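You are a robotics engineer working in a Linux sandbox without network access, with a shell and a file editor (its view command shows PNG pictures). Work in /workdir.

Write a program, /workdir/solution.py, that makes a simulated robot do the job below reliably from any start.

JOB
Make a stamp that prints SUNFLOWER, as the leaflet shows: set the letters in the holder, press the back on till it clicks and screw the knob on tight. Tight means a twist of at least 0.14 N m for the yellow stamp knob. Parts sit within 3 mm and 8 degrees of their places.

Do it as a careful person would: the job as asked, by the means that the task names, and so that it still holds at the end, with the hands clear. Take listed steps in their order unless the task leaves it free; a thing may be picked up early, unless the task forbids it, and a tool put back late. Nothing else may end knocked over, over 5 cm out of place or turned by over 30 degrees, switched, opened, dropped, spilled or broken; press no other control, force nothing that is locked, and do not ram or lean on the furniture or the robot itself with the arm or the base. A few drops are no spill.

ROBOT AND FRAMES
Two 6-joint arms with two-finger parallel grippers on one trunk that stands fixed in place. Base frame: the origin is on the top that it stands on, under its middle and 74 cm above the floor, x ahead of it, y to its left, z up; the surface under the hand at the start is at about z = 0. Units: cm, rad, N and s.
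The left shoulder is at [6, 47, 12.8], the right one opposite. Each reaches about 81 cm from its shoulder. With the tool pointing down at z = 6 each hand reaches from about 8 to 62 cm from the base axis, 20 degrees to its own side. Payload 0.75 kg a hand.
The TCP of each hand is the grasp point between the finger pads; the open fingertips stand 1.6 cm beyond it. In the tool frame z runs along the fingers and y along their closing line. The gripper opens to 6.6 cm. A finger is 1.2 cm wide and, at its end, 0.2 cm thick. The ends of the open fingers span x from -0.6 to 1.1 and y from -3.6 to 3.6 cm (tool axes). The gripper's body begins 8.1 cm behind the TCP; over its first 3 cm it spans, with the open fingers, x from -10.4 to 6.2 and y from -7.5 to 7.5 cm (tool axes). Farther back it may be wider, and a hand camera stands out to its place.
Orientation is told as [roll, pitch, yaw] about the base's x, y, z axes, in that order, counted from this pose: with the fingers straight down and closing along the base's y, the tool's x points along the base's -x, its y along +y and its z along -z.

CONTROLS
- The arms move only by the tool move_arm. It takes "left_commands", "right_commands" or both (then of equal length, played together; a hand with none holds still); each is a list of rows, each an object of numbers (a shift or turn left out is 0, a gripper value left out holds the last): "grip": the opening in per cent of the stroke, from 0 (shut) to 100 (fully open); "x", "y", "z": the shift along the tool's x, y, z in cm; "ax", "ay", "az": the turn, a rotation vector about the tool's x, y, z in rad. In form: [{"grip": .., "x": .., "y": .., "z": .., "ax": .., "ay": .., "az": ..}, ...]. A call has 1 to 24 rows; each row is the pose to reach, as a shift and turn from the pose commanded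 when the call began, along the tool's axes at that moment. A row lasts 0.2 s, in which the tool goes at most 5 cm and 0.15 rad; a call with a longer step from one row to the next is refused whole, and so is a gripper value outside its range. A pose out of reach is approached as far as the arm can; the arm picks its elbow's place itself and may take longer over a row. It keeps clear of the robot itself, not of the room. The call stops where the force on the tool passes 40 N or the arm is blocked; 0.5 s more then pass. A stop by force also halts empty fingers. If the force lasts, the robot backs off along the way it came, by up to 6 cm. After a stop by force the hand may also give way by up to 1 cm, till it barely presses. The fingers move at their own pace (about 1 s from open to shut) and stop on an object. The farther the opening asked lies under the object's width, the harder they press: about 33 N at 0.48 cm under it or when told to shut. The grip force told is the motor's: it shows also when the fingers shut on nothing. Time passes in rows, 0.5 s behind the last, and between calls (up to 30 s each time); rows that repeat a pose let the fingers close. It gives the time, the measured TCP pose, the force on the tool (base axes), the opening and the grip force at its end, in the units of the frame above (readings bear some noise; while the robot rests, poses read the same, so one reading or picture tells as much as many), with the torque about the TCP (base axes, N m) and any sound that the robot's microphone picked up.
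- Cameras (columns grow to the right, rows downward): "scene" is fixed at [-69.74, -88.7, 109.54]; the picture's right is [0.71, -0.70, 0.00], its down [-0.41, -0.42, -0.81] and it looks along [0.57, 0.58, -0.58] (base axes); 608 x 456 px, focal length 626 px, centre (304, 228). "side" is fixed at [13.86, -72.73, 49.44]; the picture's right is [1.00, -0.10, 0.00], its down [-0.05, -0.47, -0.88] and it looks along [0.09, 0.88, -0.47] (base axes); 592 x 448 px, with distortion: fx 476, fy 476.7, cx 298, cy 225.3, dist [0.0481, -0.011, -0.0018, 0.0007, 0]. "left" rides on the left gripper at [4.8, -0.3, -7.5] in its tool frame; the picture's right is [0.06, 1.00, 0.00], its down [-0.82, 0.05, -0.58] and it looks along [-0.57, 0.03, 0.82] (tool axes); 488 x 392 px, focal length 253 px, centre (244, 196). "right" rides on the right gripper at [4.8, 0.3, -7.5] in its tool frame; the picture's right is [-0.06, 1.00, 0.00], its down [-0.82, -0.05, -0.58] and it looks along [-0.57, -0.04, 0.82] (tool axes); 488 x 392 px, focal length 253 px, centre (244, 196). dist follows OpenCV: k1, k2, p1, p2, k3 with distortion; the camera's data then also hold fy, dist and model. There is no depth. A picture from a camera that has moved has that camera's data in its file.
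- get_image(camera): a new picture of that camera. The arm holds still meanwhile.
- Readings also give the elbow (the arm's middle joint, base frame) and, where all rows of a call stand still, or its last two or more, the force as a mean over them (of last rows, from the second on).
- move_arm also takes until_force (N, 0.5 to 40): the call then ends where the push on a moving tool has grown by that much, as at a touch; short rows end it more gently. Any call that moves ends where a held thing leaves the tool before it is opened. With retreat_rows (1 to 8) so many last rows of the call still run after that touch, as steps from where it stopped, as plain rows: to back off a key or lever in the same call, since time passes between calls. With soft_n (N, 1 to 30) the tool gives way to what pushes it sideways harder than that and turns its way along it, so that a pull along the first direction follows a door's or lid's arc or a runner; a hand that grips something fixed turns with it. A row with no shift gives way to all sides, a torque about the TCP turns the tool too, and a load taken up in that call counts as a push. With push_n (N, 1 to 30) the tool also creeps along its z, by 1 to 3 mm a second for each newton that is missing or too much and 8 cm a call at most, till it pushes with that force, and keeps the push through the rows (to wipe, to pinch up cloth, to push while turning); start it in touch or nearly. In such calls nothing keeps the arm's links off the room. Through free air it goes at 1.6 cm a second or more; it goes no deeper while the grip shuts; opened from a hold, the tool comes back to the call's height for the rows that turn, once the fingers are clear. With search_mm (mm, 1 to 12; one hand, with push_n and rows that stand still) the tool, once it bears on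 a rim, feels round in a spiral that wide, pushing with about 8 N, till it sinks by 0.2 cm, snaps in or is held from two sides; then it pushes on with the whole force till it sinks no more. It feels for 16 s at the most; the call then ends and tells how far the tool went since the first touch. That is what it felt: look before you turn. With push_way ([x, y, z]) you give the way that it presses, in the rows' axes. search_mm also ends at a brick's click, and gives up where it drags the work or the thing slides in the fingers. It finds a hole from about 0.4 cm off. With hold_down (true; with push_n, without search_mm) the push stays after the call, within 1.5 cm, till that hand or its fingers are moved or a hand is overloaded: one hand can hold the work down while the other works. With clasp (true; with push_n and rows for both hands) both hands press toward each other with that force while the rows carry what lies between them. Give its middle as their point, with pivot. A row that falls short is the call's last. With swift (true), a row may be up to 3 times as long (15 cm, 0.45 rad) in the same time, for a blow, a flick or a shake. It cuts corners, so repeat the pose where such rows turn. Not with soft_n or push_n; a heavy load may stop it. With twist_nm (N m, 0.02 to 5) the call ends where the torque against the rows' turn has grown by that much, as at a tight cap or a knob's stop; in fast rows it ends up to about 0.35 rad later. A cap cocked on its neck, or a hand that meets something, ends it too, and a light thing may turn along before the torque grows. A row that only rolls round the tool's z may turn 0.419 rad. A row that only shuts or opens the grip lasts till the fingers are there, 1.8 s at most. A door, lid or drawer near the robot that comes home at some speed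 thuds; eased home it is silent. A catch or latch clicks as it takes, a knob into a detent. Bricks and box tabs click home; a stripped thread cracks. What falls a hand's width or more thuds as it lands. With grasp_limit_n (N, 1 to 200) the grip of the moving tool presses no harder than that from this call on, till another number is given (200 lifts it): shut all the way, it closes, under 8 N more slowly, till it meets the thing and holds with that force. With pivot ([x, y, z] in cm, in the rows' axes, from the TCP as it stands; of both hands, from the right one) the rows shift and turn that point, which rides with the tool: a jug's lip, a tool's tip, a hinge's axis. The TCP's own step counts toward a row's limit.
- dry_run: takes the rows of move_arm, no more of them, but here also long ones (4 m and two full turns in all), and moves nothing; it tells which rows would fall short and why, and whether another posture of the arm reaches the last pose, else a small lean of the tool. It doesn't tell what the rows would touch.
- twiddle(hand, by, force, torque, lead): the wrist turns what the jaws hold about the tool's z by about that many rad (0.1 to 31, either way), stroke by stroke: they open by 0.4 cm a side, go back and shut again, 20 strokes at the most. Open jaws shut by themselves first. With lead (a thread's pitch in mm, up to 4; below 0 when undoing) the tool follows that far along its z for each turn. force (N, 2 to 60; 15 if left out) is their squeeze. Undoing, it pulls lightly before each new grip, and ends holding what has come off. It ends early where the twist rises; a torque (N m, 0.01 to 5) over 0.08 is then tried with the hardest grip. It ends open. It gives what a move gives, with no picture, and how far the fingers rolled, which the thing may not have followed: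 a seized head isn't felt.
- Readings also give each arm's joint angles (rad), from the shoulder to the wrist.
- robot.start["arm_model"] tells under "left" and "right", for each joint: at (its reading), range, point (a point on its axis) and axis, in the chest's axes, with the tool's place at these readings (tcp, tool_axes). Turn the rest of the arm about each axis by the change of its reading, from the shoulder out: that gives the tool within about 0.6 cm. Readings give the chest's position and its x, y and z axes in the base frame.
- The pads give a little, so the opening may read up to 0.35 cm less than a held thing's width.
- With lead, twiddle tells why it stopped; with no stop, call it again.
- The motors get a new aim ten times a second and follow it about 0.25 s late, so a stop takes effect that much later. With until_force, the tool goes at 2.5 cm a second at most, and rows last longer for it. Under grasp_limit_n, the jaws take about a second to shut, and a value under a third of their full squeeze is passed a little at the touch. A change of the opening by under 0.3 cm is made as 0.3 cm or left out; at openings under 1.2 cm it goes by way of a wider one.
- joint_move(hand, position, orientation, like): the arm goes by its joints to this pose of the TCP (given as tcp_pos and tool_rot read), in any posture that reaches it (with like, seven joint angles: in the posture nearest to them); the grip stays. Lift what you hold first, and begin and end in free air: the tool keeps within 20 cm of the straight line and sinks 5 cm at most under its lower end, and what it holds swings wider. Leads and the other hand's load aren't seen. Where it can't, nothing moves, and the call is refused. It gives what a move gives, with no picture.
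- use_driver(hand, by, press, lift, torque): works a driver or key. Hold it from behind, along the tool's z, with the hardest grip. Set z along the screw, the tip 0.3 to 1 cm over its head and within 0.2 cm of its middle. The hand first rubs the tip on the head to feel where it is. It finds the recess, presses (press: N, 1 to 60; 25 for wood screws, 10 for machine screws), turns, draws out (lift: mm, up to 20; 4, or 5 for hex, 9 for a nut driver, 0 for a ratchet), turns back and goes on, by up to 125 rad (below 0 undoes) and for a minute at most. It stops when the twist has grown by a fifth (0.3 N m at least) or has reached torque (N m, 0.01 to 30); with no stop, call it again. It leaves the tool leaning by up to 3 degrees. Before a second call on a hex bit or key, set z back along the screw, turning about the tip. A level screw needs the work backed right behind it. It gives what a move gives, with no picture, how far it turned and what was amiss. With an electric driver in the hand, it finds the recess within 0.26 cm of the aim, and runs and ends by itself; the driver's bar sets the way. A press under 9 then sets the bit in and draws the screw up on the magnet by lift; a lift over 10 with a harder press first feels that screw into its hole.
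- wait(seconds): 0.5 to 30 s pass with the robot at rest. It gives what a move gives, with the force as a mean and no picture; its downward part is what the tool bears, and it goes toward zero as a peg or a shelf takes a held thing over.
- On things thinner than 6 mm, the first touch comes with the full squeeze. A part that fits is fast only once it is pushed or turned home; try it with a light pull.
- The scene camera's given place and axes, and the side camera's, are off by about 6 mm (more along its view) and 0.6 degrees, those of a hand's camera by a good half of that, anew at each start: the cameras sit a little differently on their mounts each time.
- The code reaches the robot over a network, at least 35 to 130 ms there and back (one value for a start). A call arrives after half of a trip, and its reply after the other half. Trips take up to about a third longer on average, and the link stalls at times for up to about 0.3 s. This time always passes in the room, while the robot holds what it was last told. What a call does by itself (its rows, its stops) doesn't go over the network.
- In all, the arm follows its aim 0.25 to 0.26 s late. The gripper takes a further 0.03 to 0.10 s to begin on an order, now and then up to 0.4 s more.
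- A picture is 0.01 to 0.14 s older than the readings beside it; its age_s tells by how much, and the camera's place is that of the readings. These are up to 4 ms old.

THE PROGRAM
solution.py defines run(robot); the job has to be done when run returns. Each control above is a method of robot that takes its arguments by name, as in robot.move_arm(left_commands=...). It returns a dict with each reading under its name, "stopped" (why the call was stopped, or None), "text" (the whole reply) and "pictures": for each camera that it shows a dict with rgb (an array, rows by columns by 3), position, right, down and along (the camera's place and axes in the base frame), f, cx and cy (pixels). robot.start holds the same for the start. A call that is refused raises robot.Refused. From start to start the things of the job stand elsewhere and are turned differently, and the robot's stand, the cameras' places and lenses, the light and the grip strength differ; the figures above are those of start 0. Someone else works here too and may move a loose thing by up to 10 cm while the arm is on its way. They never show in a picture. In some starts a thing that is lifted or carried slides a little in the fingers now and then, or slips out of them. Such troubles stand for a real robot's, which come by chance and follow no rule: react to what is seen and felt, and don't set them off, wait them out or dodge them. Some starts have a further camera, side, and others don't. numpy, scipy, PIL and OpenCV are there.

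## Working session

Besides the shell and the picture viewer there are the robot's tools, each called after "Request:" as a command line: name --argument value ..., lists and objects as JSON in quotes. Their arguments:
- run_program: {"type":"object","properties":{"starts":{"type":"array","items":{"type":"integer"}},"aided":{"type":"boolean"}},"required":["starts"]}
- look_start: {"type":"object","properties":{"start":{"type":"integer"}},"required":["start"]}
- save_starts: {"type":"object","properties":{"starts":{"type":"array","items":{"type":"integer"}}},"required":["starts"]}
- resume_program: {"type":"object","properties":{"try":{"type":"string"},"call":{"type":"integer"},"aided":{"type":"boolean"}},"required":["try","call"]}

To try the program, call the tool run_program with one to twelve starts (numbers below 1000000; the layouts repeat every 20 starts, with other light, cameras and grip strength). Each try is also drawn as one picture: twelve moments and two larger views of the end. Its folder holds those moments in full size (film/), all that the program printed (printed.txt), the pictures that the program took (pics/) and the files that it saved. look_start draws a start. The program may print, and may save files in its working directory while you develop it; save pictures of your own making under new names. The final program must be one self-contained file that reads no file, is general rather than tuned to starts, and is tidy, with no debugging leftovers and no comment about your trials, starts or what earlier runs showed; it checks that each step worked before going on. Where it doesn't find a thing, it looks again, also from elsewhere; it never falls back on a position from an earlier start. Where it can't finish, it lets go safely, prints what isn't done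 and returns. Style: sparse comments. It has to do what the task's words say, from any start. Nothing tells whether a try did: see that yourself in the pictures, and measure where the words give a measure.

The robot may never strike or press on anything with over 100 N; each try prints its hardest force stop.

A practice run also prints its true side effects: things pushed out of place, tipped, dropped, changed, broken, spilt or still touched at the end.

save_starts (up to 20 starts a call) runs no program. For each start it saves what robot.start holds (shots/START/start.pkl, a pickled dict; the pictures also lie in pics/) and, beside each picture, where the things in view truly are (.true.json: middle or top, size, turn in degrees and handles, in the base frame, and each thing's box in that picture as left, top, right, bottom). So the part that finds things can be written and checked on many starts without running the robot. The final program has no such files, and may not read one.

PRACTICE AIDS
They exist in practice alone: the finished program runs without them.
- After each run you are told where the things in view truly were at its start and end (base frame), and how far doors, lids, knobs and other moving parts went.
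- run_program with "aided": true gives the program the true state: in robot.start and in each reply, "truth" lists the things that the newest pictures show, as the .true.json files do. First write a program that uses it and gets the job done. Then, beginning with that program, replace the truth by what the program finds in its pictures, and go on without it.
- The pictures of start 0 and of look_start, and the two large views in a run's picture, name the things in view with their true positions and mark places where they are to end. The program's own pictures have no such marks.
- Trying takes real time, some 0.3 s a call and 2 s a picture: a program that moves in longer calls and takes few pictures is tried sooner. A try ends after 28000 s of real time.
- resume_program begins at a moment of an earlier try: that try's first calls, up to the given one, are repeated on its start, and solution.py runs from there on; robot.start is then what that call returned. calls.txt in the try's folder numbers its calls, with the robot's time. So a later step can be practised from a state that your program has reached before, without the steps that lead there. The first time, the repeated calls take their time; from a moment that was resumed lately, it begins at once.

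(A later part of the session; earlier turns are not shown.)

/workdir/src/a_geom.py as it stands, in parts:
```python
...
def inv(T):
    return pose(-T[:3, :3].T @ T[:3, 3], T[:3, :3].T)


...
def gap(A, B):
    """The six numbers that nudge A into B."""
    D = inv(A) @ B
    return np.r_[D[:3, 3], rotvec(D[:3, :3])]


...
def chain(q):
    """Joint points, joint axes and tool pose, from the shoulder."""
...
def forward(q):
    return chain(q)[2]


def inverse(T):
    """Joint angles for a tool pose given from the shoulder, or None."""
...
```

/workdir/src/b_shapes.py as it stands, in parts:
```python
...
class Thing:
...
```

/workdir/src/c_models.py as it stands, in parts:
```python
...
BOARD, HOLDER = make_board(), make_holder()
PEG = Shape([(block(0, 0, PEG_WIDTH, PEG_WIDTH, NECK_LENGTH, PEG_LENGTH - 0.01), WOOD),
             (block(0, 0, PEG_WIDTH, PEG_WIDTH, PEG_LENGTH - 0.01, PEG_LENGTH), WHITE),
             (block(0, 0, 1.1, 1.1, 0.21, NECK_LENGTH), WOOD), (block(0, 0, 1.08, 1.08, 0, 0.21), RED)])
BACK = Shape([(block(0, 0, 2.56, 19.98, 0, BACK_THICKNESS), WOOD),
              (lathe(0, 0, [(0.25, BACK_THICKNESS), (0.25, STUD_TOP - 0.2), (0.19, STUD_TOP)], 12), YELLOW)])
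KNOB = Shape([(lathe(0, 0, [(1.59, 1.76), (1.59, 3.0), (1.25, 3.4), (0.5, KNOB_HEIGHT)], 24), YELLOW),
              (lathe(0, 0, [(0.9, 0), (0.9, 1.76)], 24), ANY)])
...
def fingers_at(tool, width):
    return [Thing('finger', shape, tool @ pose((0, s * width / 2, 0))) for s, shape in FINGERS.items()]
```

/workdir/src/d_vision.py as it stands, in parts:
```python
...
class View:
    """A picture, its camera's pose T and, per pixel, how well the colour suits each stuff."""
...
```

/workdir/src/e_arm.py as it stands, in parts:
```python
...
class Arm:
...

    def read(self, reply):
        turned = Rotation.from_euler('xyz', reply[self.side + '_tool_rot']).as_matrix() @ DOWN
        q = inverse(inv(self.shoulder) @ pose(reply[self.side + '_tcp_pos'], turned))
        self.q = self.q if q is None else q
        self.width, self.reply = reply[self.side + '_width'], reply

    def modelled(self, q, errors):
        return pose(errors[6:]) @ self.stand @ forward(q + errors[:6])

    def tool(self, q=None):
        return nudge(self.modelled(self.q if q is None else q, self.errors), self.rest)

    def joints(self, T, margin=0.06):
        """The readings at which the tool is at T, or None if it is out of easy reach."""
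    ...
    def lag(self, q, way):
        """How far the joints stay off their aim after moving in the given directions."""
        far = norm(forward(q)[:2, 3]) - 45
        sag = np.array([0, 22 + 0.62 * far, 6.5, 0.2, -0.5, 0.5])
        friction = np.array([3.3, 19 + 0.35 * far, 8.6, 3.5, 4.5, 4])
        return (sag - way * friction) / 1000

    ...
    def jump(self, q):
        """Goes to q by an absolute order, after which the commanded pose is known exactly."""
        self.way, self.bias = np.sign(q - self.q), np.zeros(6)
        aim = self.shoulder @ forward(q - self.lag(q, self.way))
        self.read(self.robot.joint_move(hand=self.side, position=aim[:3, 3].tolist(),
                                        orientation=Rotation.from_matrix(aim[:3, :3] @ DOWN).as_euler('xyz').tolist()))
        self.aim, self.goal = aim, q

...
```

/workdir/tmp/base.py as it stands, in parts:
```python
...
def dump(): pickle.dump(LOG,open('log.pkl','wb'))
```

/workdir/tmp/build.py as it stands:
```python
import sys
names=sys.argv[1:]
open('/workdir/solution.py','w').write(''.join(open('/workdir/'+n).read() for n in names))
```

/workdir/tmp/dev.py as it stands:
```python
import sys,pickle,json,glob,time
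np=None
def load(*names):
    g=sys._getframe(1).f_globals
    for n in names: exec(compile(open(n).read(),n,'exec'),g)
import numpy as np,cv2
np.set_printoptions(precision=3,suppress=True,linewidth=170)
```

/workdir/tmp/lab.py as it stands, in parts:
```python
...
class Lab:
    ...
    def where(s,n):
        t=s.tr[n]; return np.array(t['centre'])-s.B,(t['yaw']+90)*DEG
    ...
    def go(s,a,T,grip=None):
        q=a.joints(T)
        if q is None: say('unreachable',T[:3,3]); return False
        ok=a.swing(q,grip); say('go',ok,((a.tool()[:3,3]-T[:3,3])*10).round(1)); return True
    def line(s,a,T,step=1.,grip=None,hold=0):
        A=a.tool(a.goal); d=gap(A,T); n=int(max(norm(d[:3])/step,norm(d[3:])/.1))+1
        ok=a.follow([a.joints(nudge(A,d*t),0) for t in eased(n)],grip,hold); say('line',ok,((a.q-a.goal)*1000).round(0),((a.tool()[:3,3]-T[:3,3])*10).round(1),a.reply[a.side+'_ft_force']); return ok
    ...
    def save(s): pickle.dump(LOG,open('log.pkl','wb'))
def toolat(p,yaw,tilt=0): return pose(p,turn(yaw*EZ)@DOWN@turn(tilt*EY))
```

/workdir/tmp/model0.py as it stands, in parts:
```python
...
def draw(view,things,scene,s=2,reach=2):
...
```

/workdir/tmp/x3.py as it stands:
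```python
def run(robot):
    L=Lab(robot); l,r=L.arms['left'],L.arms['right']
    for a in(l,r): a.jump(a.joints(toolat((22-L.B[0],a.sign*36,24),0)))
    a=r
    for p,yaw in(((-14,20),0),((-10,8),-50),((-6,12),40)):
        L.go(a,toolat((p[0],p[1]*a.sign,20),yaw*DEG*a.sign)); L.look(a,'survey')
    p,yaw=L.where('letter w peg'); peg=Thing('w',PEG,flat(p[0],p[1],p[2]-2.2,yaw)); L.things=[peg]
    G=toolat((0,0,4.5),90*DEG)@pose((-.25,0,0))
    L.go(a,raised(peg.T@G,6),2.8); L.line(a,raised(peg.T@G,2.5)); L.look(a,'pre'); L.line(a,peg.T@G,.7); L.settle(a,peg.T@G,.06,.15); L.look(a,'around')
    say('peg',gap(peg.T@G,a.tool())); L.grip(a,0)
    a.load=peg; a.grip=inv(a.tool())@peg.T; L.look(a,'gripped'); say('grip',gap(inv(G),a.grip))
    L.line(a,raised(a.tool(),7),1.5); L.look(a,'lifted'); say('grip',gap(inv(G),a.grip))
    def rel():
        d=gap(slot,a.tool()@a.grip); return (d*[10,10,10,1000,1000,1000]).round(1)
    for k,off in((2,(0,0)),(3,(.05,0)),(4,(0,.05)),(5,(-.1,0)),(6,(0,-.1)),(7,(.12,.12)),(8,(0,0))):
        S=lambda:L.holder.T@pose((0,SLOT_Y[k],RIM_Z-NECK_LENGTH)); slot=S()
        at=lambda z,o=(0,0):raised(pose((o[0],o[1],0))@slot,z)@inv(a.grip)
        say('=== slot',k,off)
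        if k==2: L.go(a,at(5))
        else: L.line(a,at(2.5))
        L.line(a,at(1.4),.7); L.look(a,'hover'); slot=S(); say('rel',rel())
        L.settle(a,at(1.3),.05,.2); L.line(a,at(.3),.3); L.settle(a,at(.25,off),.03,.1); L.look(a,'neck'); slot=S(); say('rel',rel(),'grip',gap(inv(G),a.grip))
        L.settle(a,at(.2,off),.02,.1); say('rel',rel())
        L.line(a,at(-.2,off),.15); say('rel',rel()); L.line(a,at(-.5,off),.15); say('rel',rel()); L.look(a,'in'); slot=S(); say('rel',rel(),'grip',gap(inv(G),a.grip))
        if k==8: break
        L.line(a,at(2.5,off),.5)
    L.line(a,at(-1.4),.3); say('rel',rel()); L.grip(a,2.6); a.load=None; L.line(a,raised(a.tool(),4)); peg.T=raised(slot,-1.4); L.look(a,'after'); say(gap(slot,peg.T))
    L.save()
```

View /workdir/tmp/a.png

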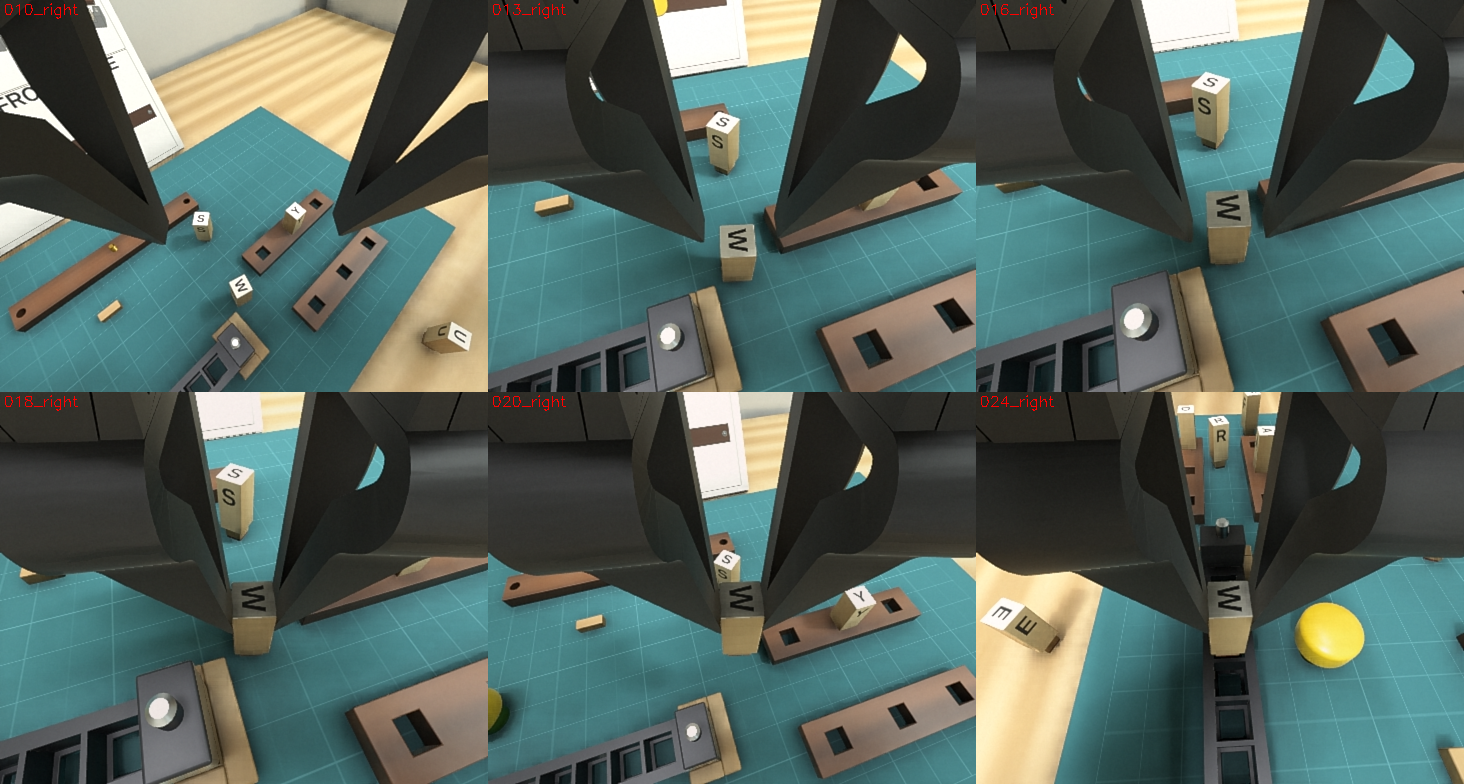

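```bash
cd /workdir; python - <<'EOF'
s=open('tmp/x3.py').read()
s=s.replace("def run(robot):\n    L=Lab(robot);","def run(robot):\n    L=Lab(robot)\n    try: main(L)\n    finally: L.save()\ndef main(L):\n   ")
s=s.replace("((2,(0,0)),(3,(.05,0)),(4,(0,.05)),(5,(-.1,0)),(6,(0,-.1)),(7,(.12,.12)),(8,(0,0)))","((5,(0,0)),(6,(.05,0)),(7,(0,.05)),(6,(-.1,0)),(7,(0,-.1)),(6,(.12,.12)),(8,(0,0)))").replace("if k==2:","if k==5:")
open('tmp/x3.py','w').write(s)
EOF
python tmp/build.py src/a_geom.py src/b_shapes.py src/c_models.py src/d_vision.py src/e_arm.py tmp/lab.py tmp/x3.py
```

```text
(no output)
```

Request:
run_program --starts '[0]' --aided true

```text
start 0: the program ran to its end; ended at 182 s after 170 calls; force stops 0; side effects: none; picture: runs/007_start0/film.png
truly, at the start (base frame, cm): letter o peg middle [45.2, 13.8, 3.1], turned 159.0 degrees; letter f peg middle [33.3, 33.3, 3.1], turned -78.0 degrees; letter s peg middle [39.5, -11.0, 3.1], turned -136.0 degrees; letter w peg middle [31.9, -9.4, 3.1], turned 165.0 degrees; letter e peg middle [17.5, 8.4, 2.2], turned -113.0 degrees; letter r peg middle [29.5, 27.0, 3.1], turned 16.0 degrees; letter n peg middle [19.6, 19.5, 2.2], turned -80.0 degrees; letter l peg middle [25.0, -0.5, 3.1], turned -165.0 degrees; letter u peg middle [17.3, -19.6, 2.2], turned 101.0 degrees; stamp back middle [44.5, -2.8, 2.0], turned -91.0 degrees; yellow stamp knob middle [34.3, 6.8, 2.7], turned -151.0 degrees; letter y peg middle [33.5, -18.5, 3.3], turned -90.0 degrees; letter a peg middle [33.5, 24.5, 3.3], turned -90.0 degrees; letter holder middle [29.0, 3.0, 4.1], turned -90.0 degrees; letter d peg middle [26.5, 29.0, 3.3], turned -90.0 degrees; stamp board middle [36.5, 3.0, 1.4],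 turned -90.0 degrees
truly, at the end (base frame, cm): letter o peg middle [45.2, 13.8, 3.1], turned 159.0 degrees; letter f peg middle [33.3, 33.3, 3.1], turned -78.0 degrees; letter s peg middle [39.5, -11.0, 3.1], turned -136.0 degrees; letter w peg middle [29.0, -3.9, 3.4], turned -90.0 degrees; letter e peg middle [17.5, 8.4, 2.2], turned -113.0 degrees; letter r peg middle [29.5, 27.0, 3.1], turned 16.0 degrees; letter n peg middle [19.6, 19.5, 2.2], turned -80.0 degrees; letter l peg middle [25.0, -0.5, 3.1], turned -165.0 degrees; letter u peg middle [17.3, -19.6, 2.2], turned 101.0 degrees; stamp back middle [44.5, -2.8, 2.0], turned -91.0 degrees; yellow stamp knob middle [34.3, 6.8, 2.7], turned -151.0 degrees; letter holder middle [29.0, 3.0, 4.1], turned -90.0 degrees; stamp board middle [36.5, 3.0, 1.4], turned -90.0 degrees; letter y peg middle [33.5, -18.5, 3.3], turned -90.0 degrees; letter d peg middle [26.5, 29.0, 3.3], turned -90.0 degrees; letter a peg middle [33.5, 24.5, 3.3], turned -90.0 degrees
```

```bash
cd /workdir; tail -n +16 runs/007_start0/log.txt | sed 's/, /,/g; s/\.0\b//g' | sed 's/^\(  settle [^ ]* -> [^ ]*\).*/\1/' | cut -c1-170
```

```text
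line True [-0,-0,0,-1,1,-1] [0.1,-0.3,0] [-0.1,-0.5,-2.9]
look 6 lifted True [0.8,613,0.69,110,0.35,44] moved [0.3,0,0.3,2.4,0.6,2.2] holder [0.2,0.1,-0,-0.5,-0.4,-0.6]
grip [-0.02,-0.006,0.076,0.01,0.004,-0.004]
=== slot 5 (0,0)
go True [-0,-0.5,-0.3]
line True [2,3,-4,-5,5,2] [-0.4,-0.1,-0.7] [0.2,1,1.2]
look 7 hover True [0.77,364,0.76,172,0.98,129] moved [0.6,-0.2,-0.5,-5,2.3,0.7] holder [0.2,0.1,0,-0.4,-1.1,0.5]
rel [-0.6,-0.2,13.4,6,11.4,-2.1]
line True [-1,3,1,3,-2,0] [0.1,-0.1,-1.9] [0.1,0.8,1.3]
  settle [-0.1,0.1,1.4] -> [0.3,0.6,1.6]
  settle [0.3,0.6,1.6] -> [0.7,0,0.4]
  settle [0.7,0,0.4] -> [-0.6,-1.3,-1.6]
  settle [-0.6,-1.3,-1.6] -> [-0.2,0.3,0.8]
  settle [-0.2,0.3,0.8] -> [-0.1,0.2,-0.3]
look 8 neck True [0.78,343,0.74,176,0.98,127] moved [-0.3,0.1,-0.3,-0.8,0.9,-0.8] holder [0.2,0.1,0,-0.2,-0.7,-0.1]
rel [0.6,0.7,2.7,8,-14.7,-4.3] grip [0.018,0.167,0.002,0.035,-0.002,-0.008]
  settle [0,-0.3,-0.7] -> [1.4,-0.6,-4]
  settle [1.4,-0.6,-4] -> [0.5,0.3,0.2]
  settle [0.5,0.3,0.2] -> [-1.3,-0.4,0]
  settle [-1.3,-0.4,0] -> [-1.3,-0.5,2.5]
  settle [-1.3,-0.5,2.5] -> [-0.6,0.2,2.3]
rel [0.5,-0.3,-0.2,-2.6,1.9,-0.1]
line True [0,-2,-0,-1,4,0] [-0.2,-0.7,1.2] [2.4,4.6,0.9]
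rel [-0.2,-0.8,-0.8,-2.5,-0.2,0.1]
line True [0,-8,1,-1,4,-0] [-0.2,-0.5,4.1] [2.7,5.4,4.3]
rel [-0.1,-0.4,-0.9,2.6,-2,0.3]
look 9 in True [0.81,348,0.72,175,1,110] moved [0,-0.1,0.1,0.8,-0.1,-0.4] holder [0.2,-0.3,0,-0.4,-0.6,0.2]
rel [-0.3,-0.6,-1,-8.4,5.6,4.3] grip [-0.018,0.111,0.006,0.024,0.006,-0.004]
line True [0,-39,-11,0,14,-8] [-0.1,0.4,23.8] [-0.7,-0.1,-2.5]
=== slot 6 (0.05,0)
line True [-3,-49,13,-0,-6,-14] [1.2,-1.6,21.3] [2.9,5.3,0.8]
line True [-4,-39,-2,-0,8,-12] [2.3,-0.7,20.7] [0.7,0.7,1.6]
look 10 hover True [0.71,370,0.82,146,0.95,123] moved [-0.2,0,-0.2,0.3,-0.3,1.2] holder [0.2,-0.3,0,-0.2,-0.1,0.1]
rel [3.1,1.1,34.9,34.2,-20.1,3.9]
  settle [-2.2,0.4,-21.9] -> [-0.9,0.1,-1.3]
  settle [-0.9,0.1,-1.3] -> [0.8,0.5,3.4]
  settle [0.8,0.5,3.4] -> [1,0.1,2.2]
  settle [1,0.1,2.2] -> [0,0.2,0.9]
line True [2,-6,-5,-7,4,-1] [0.7,0.6,4.8] [1.4,4.5,-0.1]
  settle [-0.2,-0.6,-5.3] -> [0.8,0.2,-1.5]
  settle [0.8,0.2,-1.5] -> [0.4,0.6,-0.1]
  settle [0.4,0.6,-0.1] -> [-0,0.2,1]
  settle [-0,0.2,1] -> [-1.2,-0.9,-2.8]
  settle [-1.2,-0.9,-2.8] -> [-0.8,-0.4,1.4]
look 11 neck True [0.78,336,0.72,178,0.97,118] moved [-0,0,0.5,-1.4,0.7,-0.9] holder [0.2,-0.8,0.1,0.4,-0.8,0.6]
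rel [1.5,1.2,0.5,6.5,-3.9,0.3] grip [0.026,0.166,-0.001,0.035,-0.004,-0.007]
  settle [-0.8,-0.9,1.5] -> [-0.2,-0,1.2]
  settle [-0.2,-0,1.2] -> [0.4,-0,0.2]
  settle [0.4,-0,0.2] -> [0.4,-0,-0.2]
  settle [0.4,-0,-0.2] -> [0.4,-0.2,-2.4]
  settle [0.4,-0.2,-2.4] -> [-0.3,-0.2,-2.6]
rel [0.9,0.2,4.6,-0.6,-2.3,0.6]
line True [1,-5,-6,-4,4,0] [0.8,0.7,4.2] [1,0.2,2]
rel [1.6,0.9,2.2,4.6,-6,1]
line True [1,-6,-2,-4,3,1] [0.2,0.2,3.6] [0.2,0.1,0.3]
rel [1,0.4,-1.4,2.6,-6.1,1.4]
look 12 in True [0.79,332,0.72,180,0.99,108] moved [0.2,-0.2,-0.4,0,-0.2,-0.7] holder [0.2,-0.7,0,0.6,0.6,0.8]
rel [1.3,0.4,-1.1,4.3,-11.3,2.3] grip [0.043,0.184,-0.014,0.037,-0.008,-0.006]
line True [3,-13,3,-4,-4,-2] [-0.6,0.8,5.7] [1.3,0.8,-0.9]
=== slot 7 (0,0.05)
line True [2,-8,-3,1,1,-6] [-0.8,1.3,5.1] [1.8,6.4,0]
line True [3,-7,1,-2,-1,-4] [-0.8,0.7,3.4] [1.2,1.9,0.7]
look 13 hover True [0.76,357,0.74,165,0.98,127] moved [-0.1,-0.3,0.2,0.9,0.7,-0.3] holder [0.2,-0.2,-0,-0.3,0.3,0.6]
rel [-0.6,0.1,17.4,-0.2,4.4,8.8]
  settle [0.5,-0.1,-4.4] -> [-0.2,-0.1,1]
line True [-1,-3,1,-1,-2,4] [0.8,0,1] [0.9,0.7,1.5]
  settle [-0.8,0.5,-1.5] -> [-0.3,1,1.2]
  settle [-0.3,1,1.2] -> [-0.7,0.1,0.8]
  settle [-0.7,0.1,0.8] -> [0.2,-0.1,2.5]
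  settle [0.2,-0.1,2.5] -> [0.9,1,2.7]
  settle [0.9,1,2.7] -> [0.3,-0.1,-0.7]
look 14 neck True [0.83,358,0.78,188,0.98,129] moved [-0.3,0.2,-0.1,-1.2,-0.3,1] holder [0.2,-0.1,-0,0.5,0.8,0.8]
rel [-0.9,0.6,3.5,-5.1,6.2,2.8] grip [-0.015,0.123,0.026,0.029,0.004,-0.004]
  settle [0.6,-0.3,-1.5] -> [-1,-1,-0.5]
  settle [-1,-1,-0.5] -> [0.5,0.8,-0.1]
  settle [0.5,0.8,-0.1] -> [0.6,0.9,-0.3]
  settle [0.6,0.9,-0.3] -> [0.7,-0.9,-0.4]
  settle [0.7,-0.9,-0.4] -> [-0.1,0.4,-1.7]
rel [-0,0.1,3.7,-0,2.9,-4]
line True [-1,-4,-12,1,9,2] [1.2,1.5,5.6] [-0.3,0.7,0.7]
rel [1.3,2.3,3.6,7.1,-2.9,-3]
line True [-2,-5,-16,1,12,1] [1.6,1.8,7.1] [-0.2,-0.2,1]
rel [1.7,2.6,2,8.2,-2.7,-2.9]
look 15 in True [0.81,354,0.73,167,0.96,119] moved [0,-0.1,-0.3,1.2,-0.3,0.6] holder [0.2,-0.1,-0,0.2,0.8,0.9]
rel [2.1,2.8,2.2,12.4,-11.4,-4] grip [0.017,0.148,0.013,0.032,-0.003,-0.005]
line True [-1,-12,-11,3,1,-4] [1,2.5,8.9] [0.2,0.2,-2.1]
=== slot 6 (-0.1,0)
line True [-1,-8,-16,5,9,-3] [0.6,2.3,8.7] [-3.1,-4.7,-1.2]
line True [2,-11,-11,3,5,1] [-0.6,2.5,8.6] [0.3,0.5,1.1]
look 16 hover True [0.72,355,0.79,170,0.99,127] moved [0.4,0.2,0.4,0.2,0.5,-1.7] holder [0.2,0.1,0.1,0.7,-0.6,1.2]
rel [-0.7,2.5,22.2,13.3,2.8,4]
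  settle [0.6,-1.9,-9.2] -> [-0.1,-0.3,-0.1]
line True [-0,2,-4,2,3,1] [0,0.4,0] [0.5,-0.3,1.2]
  settle [-1,-0.4,-0.5] -> [-0.7,1,3.3]
  settle [-0.7,1,3.3] -> [0.4,0.5,0.1]
  settle [0.4,0.5,0.1] -> [0.5,-0.6,0.1]
  settle [0.5,-0.6,0.1] -> [0.3,-0.7,-0.3]
  settle [0.3,-0.7,-0.3] -> [0.1,0.3,-0.6]
look 17 neck True [0.77,333,0.74,195,0.98,128] moved [-0.1,-0.1,0.1,-0.8,-0.1,1.8] holder [0.2,-0.7,0.1,0.7,-0.8,0.7]
rel [-1,0.4,3.2,-3,-0.7,0.8] grip [0.002,0.128,0.021,0.029,0,-0.003]
  settle [0,-0.5,-1.2] -> [-0.4,-0.7,-0.2]
  settle [-0.4,-0.7,-0.2] -> [0.5,0.1,2.2]
  settle [0.5,0.1,2.2] -> [0.6,0.2,1.7]
  settle [0.6,0.2,1.7] -> [0.5,-0,-0.4]
  settle [0.5,-0,-0.4] -> [-1.6,-0.2,-0.7]
rel [0.9,0.3,2.7,2.2,-5.4,0.9]
line True [-1,-5,-9,-4,4,-2] [2.1,1.1,5.1] [1.2,2.8,-1.2]
rel [1.4,1.4,3.1,7.2,-7.2,1]
line True [-2,-7,-12,-4,4,-2] [2.7,1.9,7.4] [2.2,5.5,-0.8]
rel [2.2,2.4,2.4,12.3,-10,1.1]
look 18 in True [0.75,337,0.74,172,0.96,121] moved [0.1,0.2,0.1,-0.9,-0.6,-0.3] holder [0.2,-0.2,0,-0.4,-0.8,0.4]
rel [2.2,2.2,2.1,18.6,-16.2,-0.1] grip [0.032,0.159,0.003,0.034,-0.007,-0.005]
line True [-4,-46,-12,-5,4,-5] [4.1,1.2,27.2] [-1,0.2,-1.9]
=== slot 7 (0,-0.1)
line True [-5,-41,-14,-6,4,-8] [4.8,1.6,24.7] [2.4,6.1,1]
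line True [-6,-43,-7,-7,-2,-9] [5.5,1.2,23.8] [0,0.4,1.5]
look 19 hover True [0.73,394,0.82,141,0.97,121] moved [-0.3,-0.3,-0.2,2.1,0.4,-0.5] holder [0.1,-0.4,0,0.8,-0.9,0.8]
rel [7.3,3.6,38,39.9,-31.4,4.1]
  settle [-5.9,-1.8,-25] -> [-0.6,-0.5,0.1]
  settle [-0.6,-0.5,0.1] -> [1.2,-0.7,1.3]
  settle [1.2,-0.7,1.3] -> [0.7,1.3,0.9]
  settle [0.7,1.3,0.9] -> [-0.2,-0.1,0.7]
line True [1,-7,-5,-2,-1,3] [0.8,1.8,5] [1.3,3.1,-0.6]
  settle [-0.8,-2.8,-5.5] -> [0.6,-1,-3]
  settle [0.6,-1,-3] -> [0.7,-0.5,-0.7]
  settle [0.7,-0.5,-0.7] -> [0.4,-0.5,0.9]
  settle [0.4,-0.5,0.9] -> [0.1,-0.6,0.6]
  settle [0.1,-0.6,0.6] -> [-0,-0.6,0.4]
look 20 neck True [0.82,350,0.75,171,1,140] moved [-0,0.1,0.1,-0.9,0.3,-0.2] holder [0.2,-0.2,-0,0.7,1.2,0.6]
rel [-0.6,-2.2,2.9,-26.1,8.7,7.5] grip [-0.021,0,0.071,0.007,0.004,0.001]
  settle [0.2,0,-0.8] -> [0.7,0.8,2.1]
  settle [0.7,0.8,2.1] -> [-0.4,0.3,1.2]
  settle [-0.4,0.3,1.2] -> [-0.8,-0.2,-0.9]
  settle [-0.8,-0.2,-0.9] -> [-0.7,-0.5,-1.3]
  settle [-0.7,-0.5,-1.3] -> [-0.2,0,-0.1]
rel [0.2,-1,2.1,1.3,0.4,1.7]
line True [-0,-6,2,-0,-3,-3] [0.3,0.4,2.5] [1.6,4.2,0.8]
rel [0.4,-0.3,0.5,6.4,-3.4,2.9]
line True [-0,-9,2,1,-3,-3] [0.1,0.5,4.1] [2.3,4.6,-0.6]
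rel [0.2,-0.1,-0.9,9.4,-3.3,2.2]
look 21 in True [0.8,362,0.82,199,1,129] moved [0,0.1,0,-1.2,0.3,-0.9] holder [0.2,0.2,-0.1,-0.4,0.5,0.5]
rel [0.2,0.6,-1.4,29.2,-5.4,2.6] grip [0.001,0.113,0.024,0.026,-0,-0]
line True [5,-43,1,3,-0,5] [-2.6,2.2,21.4] [0.2,0.1,-2.2]
=== slot 6 (0.12,0.12)
line True [7,-40,-1,3,3,-1] [-3.5,2.2,20.9] [-1.9,-5.8,-1.7]
line True [7,-41,5,5,-3,5] [-4,2.8,19.4] [0.2,-0.1,1.1]
look 22 hover True [0.72,362,0.75,164,1,111] moved [0.3,0.1,-0.3,1.7,-1.3,1.9] holder [0.1,-0.3,0,-0,-0.4,1]
rel [-3.4,3.8,33.6,21,-10.9,0]
  settle [4,-2.8,-20.6] -> [0.5,-0.9,0.6]
  settle [0.5,-0.9,0.6] -> [0.4,0.4,1.4]
  settle [0.4,0.4,1.4] -> [-1,-0.2,1.5]
  settle [-1,-0.2,1.5] -> [-1,0.7,1.8]
  settle [-1,0.7,1.8] -> [-0.7,0.8,1]
line True [-0,-10,6,0,-4,1] [-0,-0.2,3.3] [3,5,0.4]
  settle [1.2,1.4,-3.8] -> [0.7,0.9,-3.2]
  settle [0.7,0.9,-3.2] -> [-0.1,0.6,-1.1]
  settle [-0.1,0.6,-1.1] -> [-0.4,-0.6,1.6]
  settle [-0.4,-0.6,1.6] -> [-0.1,-1.2,2.4]
  settle [-0.1,-1.2,2.4] -> [0.7,0.8,2.4]
look 23 neck True [0.77,333,0.73,172,0.98,124] moved [-0.3,-0,0.1,-1.9,2,-1.4] holder [0.2,-0.3,0.1,0.6,-1.7,0.6]
rel [0.8,1.8,-0.2,20.2,-6.5,-3.9] grip [0.037,0.147,0.011,0.032,-0.008,-0.004]
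  settle [0.7,0.3,2.2] -> [0.3,1.9,-3.7]
  settle [0.3,1.9,-3.7] -> [-0.9,-0.9,0.2]
  settle [-0.9,-0.9,0.2] -> [-1.2,-1.5,2.4]
  settle [-1.2,-1.5,2.4] -> [0.2,0.1,2.1]
  settle [0.2,0.1,2.1] -> [1.4,1.5,0.4]
rel [-0.3,-0.7,1.6,-9.2,3.7,-0.2]
line True [1,-4,-7,-1,10,1] [-0.2,0.3,4.4] [2.5,6,-0.4]
rel [1.1,1.5,2.4,0.9,-2,-0.1]
line True [1,-6,-13,-0,13,1] [0.2,1.1,6.9] [3.1,4.6,0.7]
rel [1.5,2.5,1.9,5,-2.8,0]
look 24 in True [0.76,331,0.75,182,0.98,121] moved [0.3,0.1,0,1.4,-1.4,0.9] holder [0.5,-0.2,0,-0.1,3.9,0.6]
rel [1.1,2.6,1.8,15.1,-13.4,-4] grip [0.055,0.193,-0.008,0.04,-0.012,-0.007]
line True [0,-46,-6,-7,9,-2] [1.5,-0.1,25.6] [-0.2,-0.1,-2.2]
=== slot 8 (0,0)
line True [-3,-42,-8,-6,7,-8] [2.9,0.3,22.6] [3.1,5.5,0.2]
line True [-3,-37,-14,-8,17,-8] [3.3,-0,21.7] [0.6,0.5,0.7]
look 25 hover True [0.74,408,0.81,106,0.94,119] moved [-0.1,-0.5,0.1,-0.4,-0,0.4] holder [0.4,0.2,-0,-0.5,2.9,0.4]
rel [4.9,1.1,35.3,29.2,-22.1,6]
  settle [-4,0.2,-22.3] -> [-1.2,-0.6,-1.6]
  settle [-1.2,-0.6,-1.6] -> [-0,0.3,1.7]
line True [2,1,2,-0,1,1] [-1.1,-0.2,-1] [0.3,0.6,1.6]
  settle [1.1,0.2,0.5] -> [1.2,-0.7,1.5]
  settle [1.2,-0.7,1.5] -> [0.1,0,1.1]
  settle [0.1,0,1.1] -> [-0.6,0.2,1.1]
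  settle [-0.6,0.2,1.1] -> [-0.4,0.5,1]
  settle [-0.4,0.5,1] -> [0.2,0.1,-1.8]
look 26 neck True [0.85,374,0.87,157,0.98,131] moved [-0.3,0,-0,-0.4,0.1,-3] holder [0.5,0.2,-0,-0.9,3,0.9]
rel [-1,-0.6,4.8,-11,14.7,4.8] grip [0.003,0.155,0.012,0.034,-0.001,-0.001]
  settle [0.4,0.1,-2.8] -> [-0.6,-0.1,2.4]
  settle [-0.6,-0.1,2.4] -> [-0.2,0.7,1.5]
  settle [-0.2,0.7,1.5] -> [0.6,0.1,0.4]
  settle [0.6,0.1,0.4] -> [0.9,-0.3,-1.8]
  settle [0.9,-0.3,-1.8] -> [0.5,-0.2,-0]
rel [-0.6,0.4,2,3.4,0.4,0.5]
line True [-0,-6,5,2,-6,-2] [-0.2,0.3,1.6] [-0.3,0.8,2.2]
rel [-0.1,0.7,-0.5,7.5,-1.3,0.9]
line True [0,-9,6,1,-7,1] [-0.3,0.4,2.7] [0.3,0.1,1.2]
rel [-0.1,0.9,-2.3,9.5,-3.5,-0.9]
look 27 in True [0.85,378,0.83,156,0.95,105] moved [0.2,-0.2,-0.2,0.4,0.4,0.4] holder [0.6,0.2,-0,-0.8,0.5,0.4]
rel [-0.6,1.2,-2.3,15.8,13.3,2.9] grip [-0.057,0.203,-0.016,0.041,0.014,0.003]
line True [-1,-6,-2,9,-2,-0] [-0.6,1.7,3.1] [1.5,-0.8,0.7]
rel [-0.8,2.2,-10.9,12,4,-3.8]
grip 2.58 0
line True [1,-7,-3,9,2,-2] [-1.9,1.6,4.3] [-0.2,1,-1.8]
look 28 after True [0.77,473,0.78,174,0.76,52] moved [0.2,0.1,-0,-0.2,-1.9,1.1] holder [0.2,0.6,-0,-0.8,-1.2,-2.6]
[-0.064,0.041,-1.4,0,-0,-0.007]
```

```bash
cd /workdir; python - <<'EOF'
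s=open('src/e_arm.py').read()
old=s[s.index("    def read(self, reply):"):s.index("    def modelled")]
new='''    def read(self, reply):
        """Takes the joint readings, sharpened by the finer reading of the TCP."""
        s = -self.sign
        q = np.array(reply[self.side + '_joint angles'])[[0, 1, 3, 4, 5, 6]] * [s, 1, 1, s, 1, s]
        points, axes, T = chain(q)
        J = np.cross(axes, T[:3, 3] - points).T
        miss = reply[self.side + '_tcp_pos'] - self.shoulder[:3, 3] - T[:3, 3]
        self.q = q + J.T @ np.linalg.solve(J @ J.T + 25 ** 2 * np.eye(3), miss)
        self.width, self.reply = reply[self.side + '_width'], reply

'''
s=s.replace(old,new)
open('src/e_arm.py','w').write(s)
EOF
cat > tmp/x4.py <<'EOF'
def run(robot):
    L=Lab(robot); A=list(L.arms.values()); rng=np.random.default_rng(int(robot.start['left_tcp_pos'][0]*100)); D=[]
    for a in A: a.jump(a.joints(toolat((22-L.B[0],a.sign*36,24),0)))
    for place in(((29,14,15),(26,-28,14)),((22,26,14),(27,-3,15))):
        for a,p in zip(A,place): L.go(a,toolat(np.array(p)-L.B,rng.uniform(-1.5,1.5)))
        home=[a.q.copy() for a in A]
        for k in range(110):
            n=int(rng.integers(1,4)); relax=int(rng.integers(0,2)); cmd={}; U=[]
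            for a,h in zip(A,home):
                mid,half=a.lag(a.q,0),abs(a.lag(a.q,1)-a.lag(a.q,0))
                s=np.where(rng.random(6)<.5+np.clip((h-a.q)/.03,-.45,.45),1,-1); kk=rng.choice([0,.4,.7,.9,1.1,1.3,1.6,2.2],6); kk[1]=min(kk[1],1.6)
                u=a.q-mid+s*kk*half; us=[u]*n+[u-s*np.minimum(kk,1)*half]*relax
                P=[a.shoulder@forward(x) for x in us]
                cmd[a.side+'_commands']=[dict(zip(('x','y','z','ax','ay','az'),gap(a.aim,T).tolist())) for T in P]
                U.append((inverse(inv(a.shoulder)@a.aim),us,a.q.copy(),a.reply['time'])); a.aim=P[-1]
            rep=L.r.move_arm(**cmd)
            for a,(u0,us,q0,t0) in zip(A,U):
                a.read(rep); a.goal=a.q
                D.append(dict(side=a.side,place=place,u0=u0,us=us,q0=q0,t0=t0,q=a.q.copy(),t=rep['time'],j=rep[a.side+'_joint angles'],p=rep[a.side+'_tcp_pos'],rot=rep[a.side+'_tool_rot'],n=n,relax=relax,k=k))
    pickle.dump(D,open('id.pkl','wb'))
EOF
python tmp/build.py src/a_geom.py src/b_shapes.py src/c_models.py src/d_vision.py src/e_arm.py tmp/lab.py tmp/x4.py
cat > tmp/ov.py <<'EOF'
from dev import *
load('src/a_geom.py','src/b_shapes.py','src/c_models.py','src/d_vision.py')
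exec(open('tmp/model0.py').read().split('def fingers')[1].split('\n',1)[1])
L=pickle.load(open(f'runs/{sys.argv[1]}/log.pkl','rb')); ims=[]; S=7
for i in map(int,sys.argv[2:]):
    e=L[i]; v=View(e['pic']); v.T=e['T']; v.fingers=fingers_at(inv(e['mount']),e['w'])
    sc=[Thing(n,{'board':BOARD,'holder':HOLDER,'back':BACK,'knob':KNOB}.get(n,PEG),T) for n,T in e['things']]
    v.rgb=255*(v.rgb/255)**.7
    im=draw(v,sc[1:],sc,S)[::-1,::-1]; ims.append(im[175*S:300*S,215*S:295*S])
cv2.imwrite('tmp/a.png',np.hstack(ims))
EOF
python tmp/ov.py 007_start0 6 8 20
```

```text
(no output)
```

View /workdir/tmp/a.png

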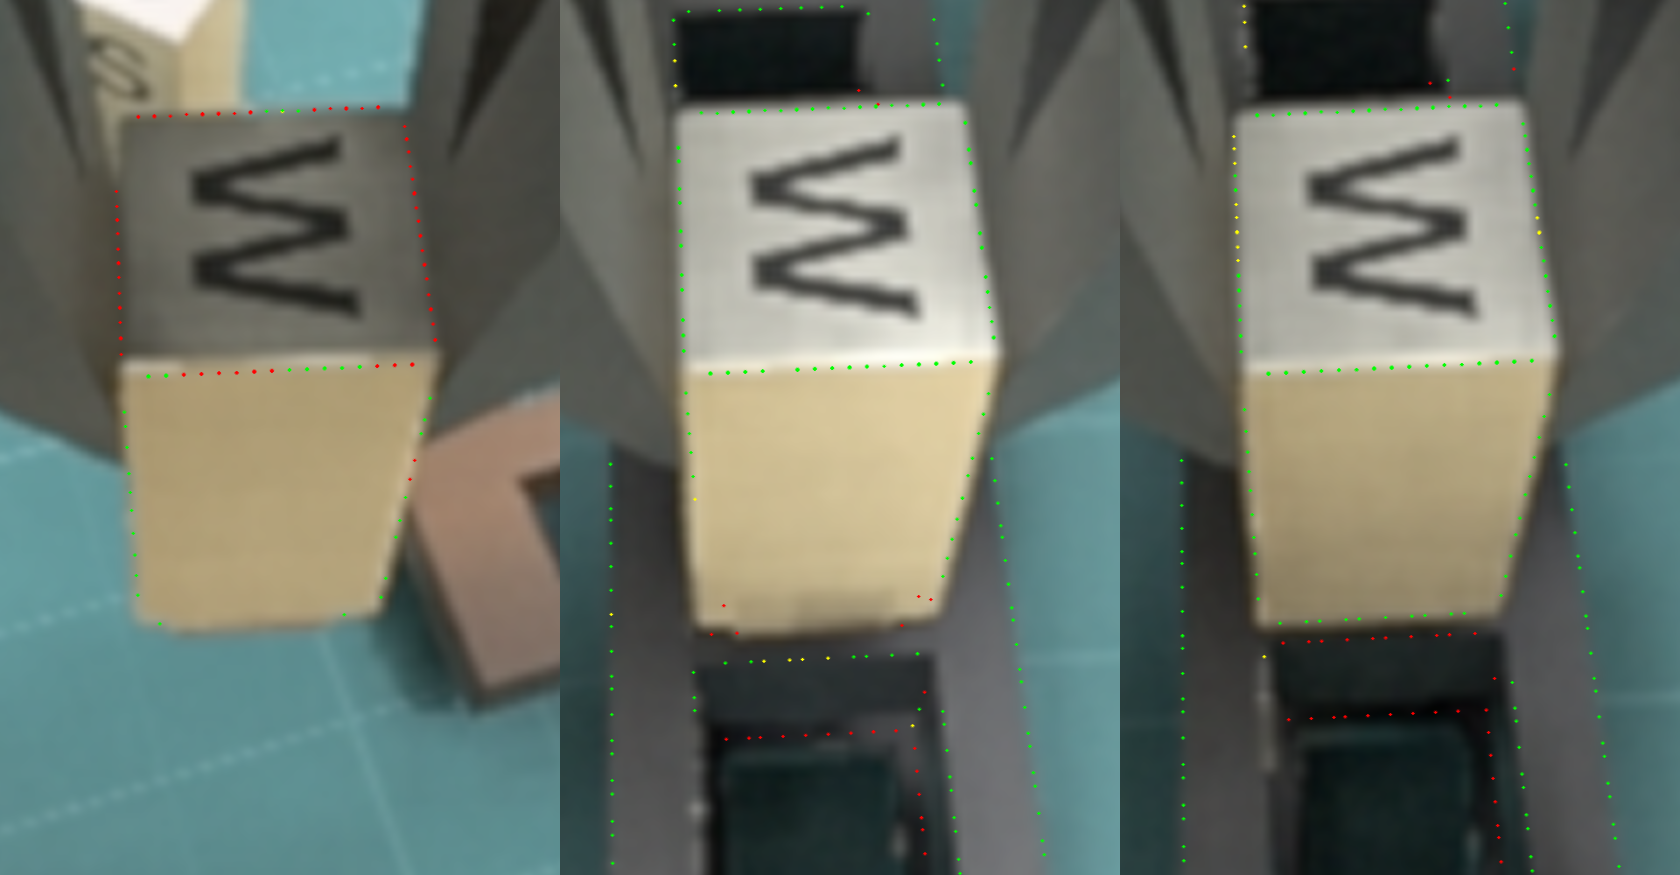

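Request:
run_program --starts '[0,7]' --aided true

```text
start 0: the program ran to its end; ended at 264 s after 226 calls; force stops 0; side effects: none; picture: runs/008_start0/film.png
truly, at the start (base frame, cm): letter o peg middle [45.2, 13.8, 3.1], turned 159.0 degrees; letter f peg middle [33.3, 33.3, 3.1], turned -78.0 degrees; letter s peg middle [39.5, -11.0, 3.1], turned -136.0 degrees; letter w peg middle [31.9, -9.4, 3.1], turned 165.0 degrees; letter e peg middle [17.5, 8.4, 2.2], turned -113.0 degrees; letter r peg middle [29.5, 27.0, 3.1], turned 16.0 degrees; letter n peg middle [19.6, 19.5, 2.2], turned -80.0 degrees; letter l peg middle [25.0, -0.5, 3.1], turned -165.0 degrees; letter u peg middle [17.3, -19.6, 2.2], turned 101.0 degrees; stamp back middle [44.5, -2.8, 2.0], turned -91.0 degrees; yellow stamp knob middle [34.3, 6.8, 2.7], turned -151.0 degrees; letter y peg middle [33.5, -18.5, 3.3], turned -90.0 degrees; letter a peg middle [33.5, 24.5, 3.3], turned -90.0 degrees; letter holder middle [29.0, 3.0, 4.1], turned -90.0 degrees; letter d peg middle [26.5, 29.0, 3.3], turned -90.0 degrees; stamp board middle [36.5, 3.0, 1.4], turned -90.0 degrees
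truly, at the end (base frame, cm): letter o peg middle [45.2, 13.8, 3.1], turned 159.0 degrees; letter f peg middle [33.3, 33.3, 3.1], turned -78.0 degrees; letter s peg middle [39.5, -11.0, 3.1], turned -136.0 degrees; letter w peg middle [31.9, -9.4, 3.1], turned 165.0 degrees; letter e peg middle [17.5, 8.4, 2.2], turned -113.0 degrees; letter r peg middle [29.5, 27.0, 3.1], turned 16.0 degrees; letter n peg middle [19.6, 19.5, 2.2], turned -80.0 degrees; letter l peg middle [25.0, -0.5, 3.1], turned -165.0 degrees; letter u peg middle [17.3, -19.6, 2.2], turned 101.0 degrees; stamp back middle [44.5, -2.8, 2.0], turned -91.0 degrees; yellow stamp knob middle [34.3, 6.8, 2.7], turned -151.0 degrees; letter d peg middle [26.5, 29.0, 3.3], turned -90.0 degrees; letter holder middle [29.0, 3.0, 4.1], turned -90.0 degrees; letter a peg middle [33.5, 24.5, 3.3], turned -90.0 degrees; stamp board middle [36.5, 3.0, 1.4], turned -90.0 degrees; letter y peg middle [33.5, -18.5, 3.3], turned -90.0 degrees

start 7: the program ran to its end; ended at 271 s after 226 calls; force stops 0; side effects: none; picture: runs/008_start7/film.png
truly, at the start (base frame, cm): letter o peg middle [45.1, 0.1, 3.1], turned -47.0 degrees; letter f peg middle [36.3, 36.4, 3.1], turned -106.0 degrees; letter s peg middle [34.1, 14.6, 3.1], turned -143.0 degrees; letter w peg middle [36.1, -28.8, 3.1], turned 115.0 degrees; letter e peg middle [26.0, -9.6, 3.1], turned -23.0 degrees; letter r peg middle [18.6, 2.5, 2.2], turned 179.0 degrees; letter n peg middle [24.0, -3.5, 3.1], turned 135.0 degrees; letter l peg middle [22.7, 0.6, 3.1], turned -87.0 degrees; letter u peg middle [21.7, -14.4, 3.1], turned 59.0 degrees; stamp back middle [43.7, 18.0, 2.0], turned 117.0 degrees;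 yellow stamp knob middle [45.9, -6.6, 2.7], turned -14.0 degrees; letter y peg middle [33.5, -18.5, 3.3], turned -90.0 degrees; letter holder middle [29.0, 3.0, 4.1], turned -90.0 degrees; stamp board middle [36.5, 3.0, 1.4], turned -90.0 degrees; letter a peg middle [33.5, 24.5, 3.3], turned -90.0 degrees; letter d peg middle [26.5, 29.0, 3.3], turned -90.0 degrees
truly, at the end (base frame, cm): letter o peg middle [45.1, 0.1, 3.1], turned -47.0 degrees; letter f peg middle [36.3, 36.4, 3.1], turned -106.0 degrees; letter s peg middle [34.1, 14.6, 3.1], turned -143.0 degrees; letter w peg middle [36.1, -28.8, 3.1], turned 115.0 degrees; letter e peg middle [26.0, -9.6, 3.1], turned -23.0 degrees; letter r peg middle [18.6, 2.5, 2.2], turned 179.0 degrees; letter n peg middle [24.0, -3.5, 3.1], turned 135.0 degrees; letter l peg middle [22.7, 0.6, 3.1], turned -87.0 degrees; letter u peg middle [21.7, -14.4, 3.1], turned 59.0 degrees; stamp back middle [43.7, 18.0, 2.0], turned 117.0 degrees; yellow stamp knob middle [45.9, -6.6, 2.7], turned -14.0 degrees; letter d peg middle [26.5, 29.0, 3.3], turned -90.0 degrees; letter holder middle [29.0, 3.0, 4.1], turned -90.0 degrees; letter a peg middle [33.5, 24.5, 3.3], turned -90.0 degrees; stamp board middle [36.5, 3.0, 1.4], turned -90.0 degrees; letter y peg middle [33.5, -18.5, 3.3], turned -90.0 degrees
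```

```bash
cd /workdir; cat > tmp/id.py <<'EOF'
from dev import *
from PIL import Image,ImageDraw
D=[dict(d,run=r) for r in(0,7) for d in pickle.load(open(f'runs/008_start{r}/id.pkl','rb'))]
groups=sorted({(d['run'],d['side'],d['place']) for d in D})
im=np.full((600,1800,3),255,np.uint8)
cols=[(255,0,0),(0,150,0),(0,0,255),(0,0,0),(200,0,200),(0,160,200),(150,150,0),(120,120,120)]
for j in range(6):
    for gi,g in enumerate(groups):
        G=[d for d in D if (d['run'],d['side'],d['place'])==g and d['k']>0]
        x=np.array([d['us'][0][j]-d['q0'][j] for d in G])*1000; y=np.array([d['q'][j]-d['q0'][j] for d in G])*1000; rl=np.array([d['relax'] for d in G])
        c=x.mean(); sc=[14,3.6,6,12,10,10][j]
        for a,b,r in zip(x,y,rl):
            cv2.circle(im,(int(150+300*j+(a+[0,23,6.5,0,0,0][j])*sc),int(150+300*r-b*sc)),2,cols[gi],-1)
    for r in(0,1):
        cv2.line(im,(300*j,150+300*r),(300*j+290,150+300*r),(200,200,200)); cv2.line(im,(300*j+150,300*r),(300*j+150,300*r+300),(200,200,200))
        cv2.putText(im,'j%d 100px=%.1f'%(j,100/sc),(300*j+5,300*r+15),0,.45,(0,0,0))
cv2.imwrite('tmp/a.png',im); print(groups)
print(np.mean([d['t']-d['t0']-.2*len(d['us']) for d in D if d['k']>0]))
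EOF
python tmp/id.py
```

```text
[(0, 'left', ((22, 26, 14), (27, -3, 15))), (0, 'left', ((29, 14, 15), (26, -28, 14))), (0, 'right', ((22, 26, 14), (27, -3, 15))), (0, 'right', ((29, 14, 15), (26, -28, 14))), (7, 'left', ((22, 26, 14), (27, -3, 15))), (7, 'left', ((29, 14, 15), (26, -28, 14))), (7, 'right', ((22, 26, 14), (27, -3, 15))), (7, 'right', ((29, 14, 15), (26, -28, 14)))]
0.6227064220183485
```

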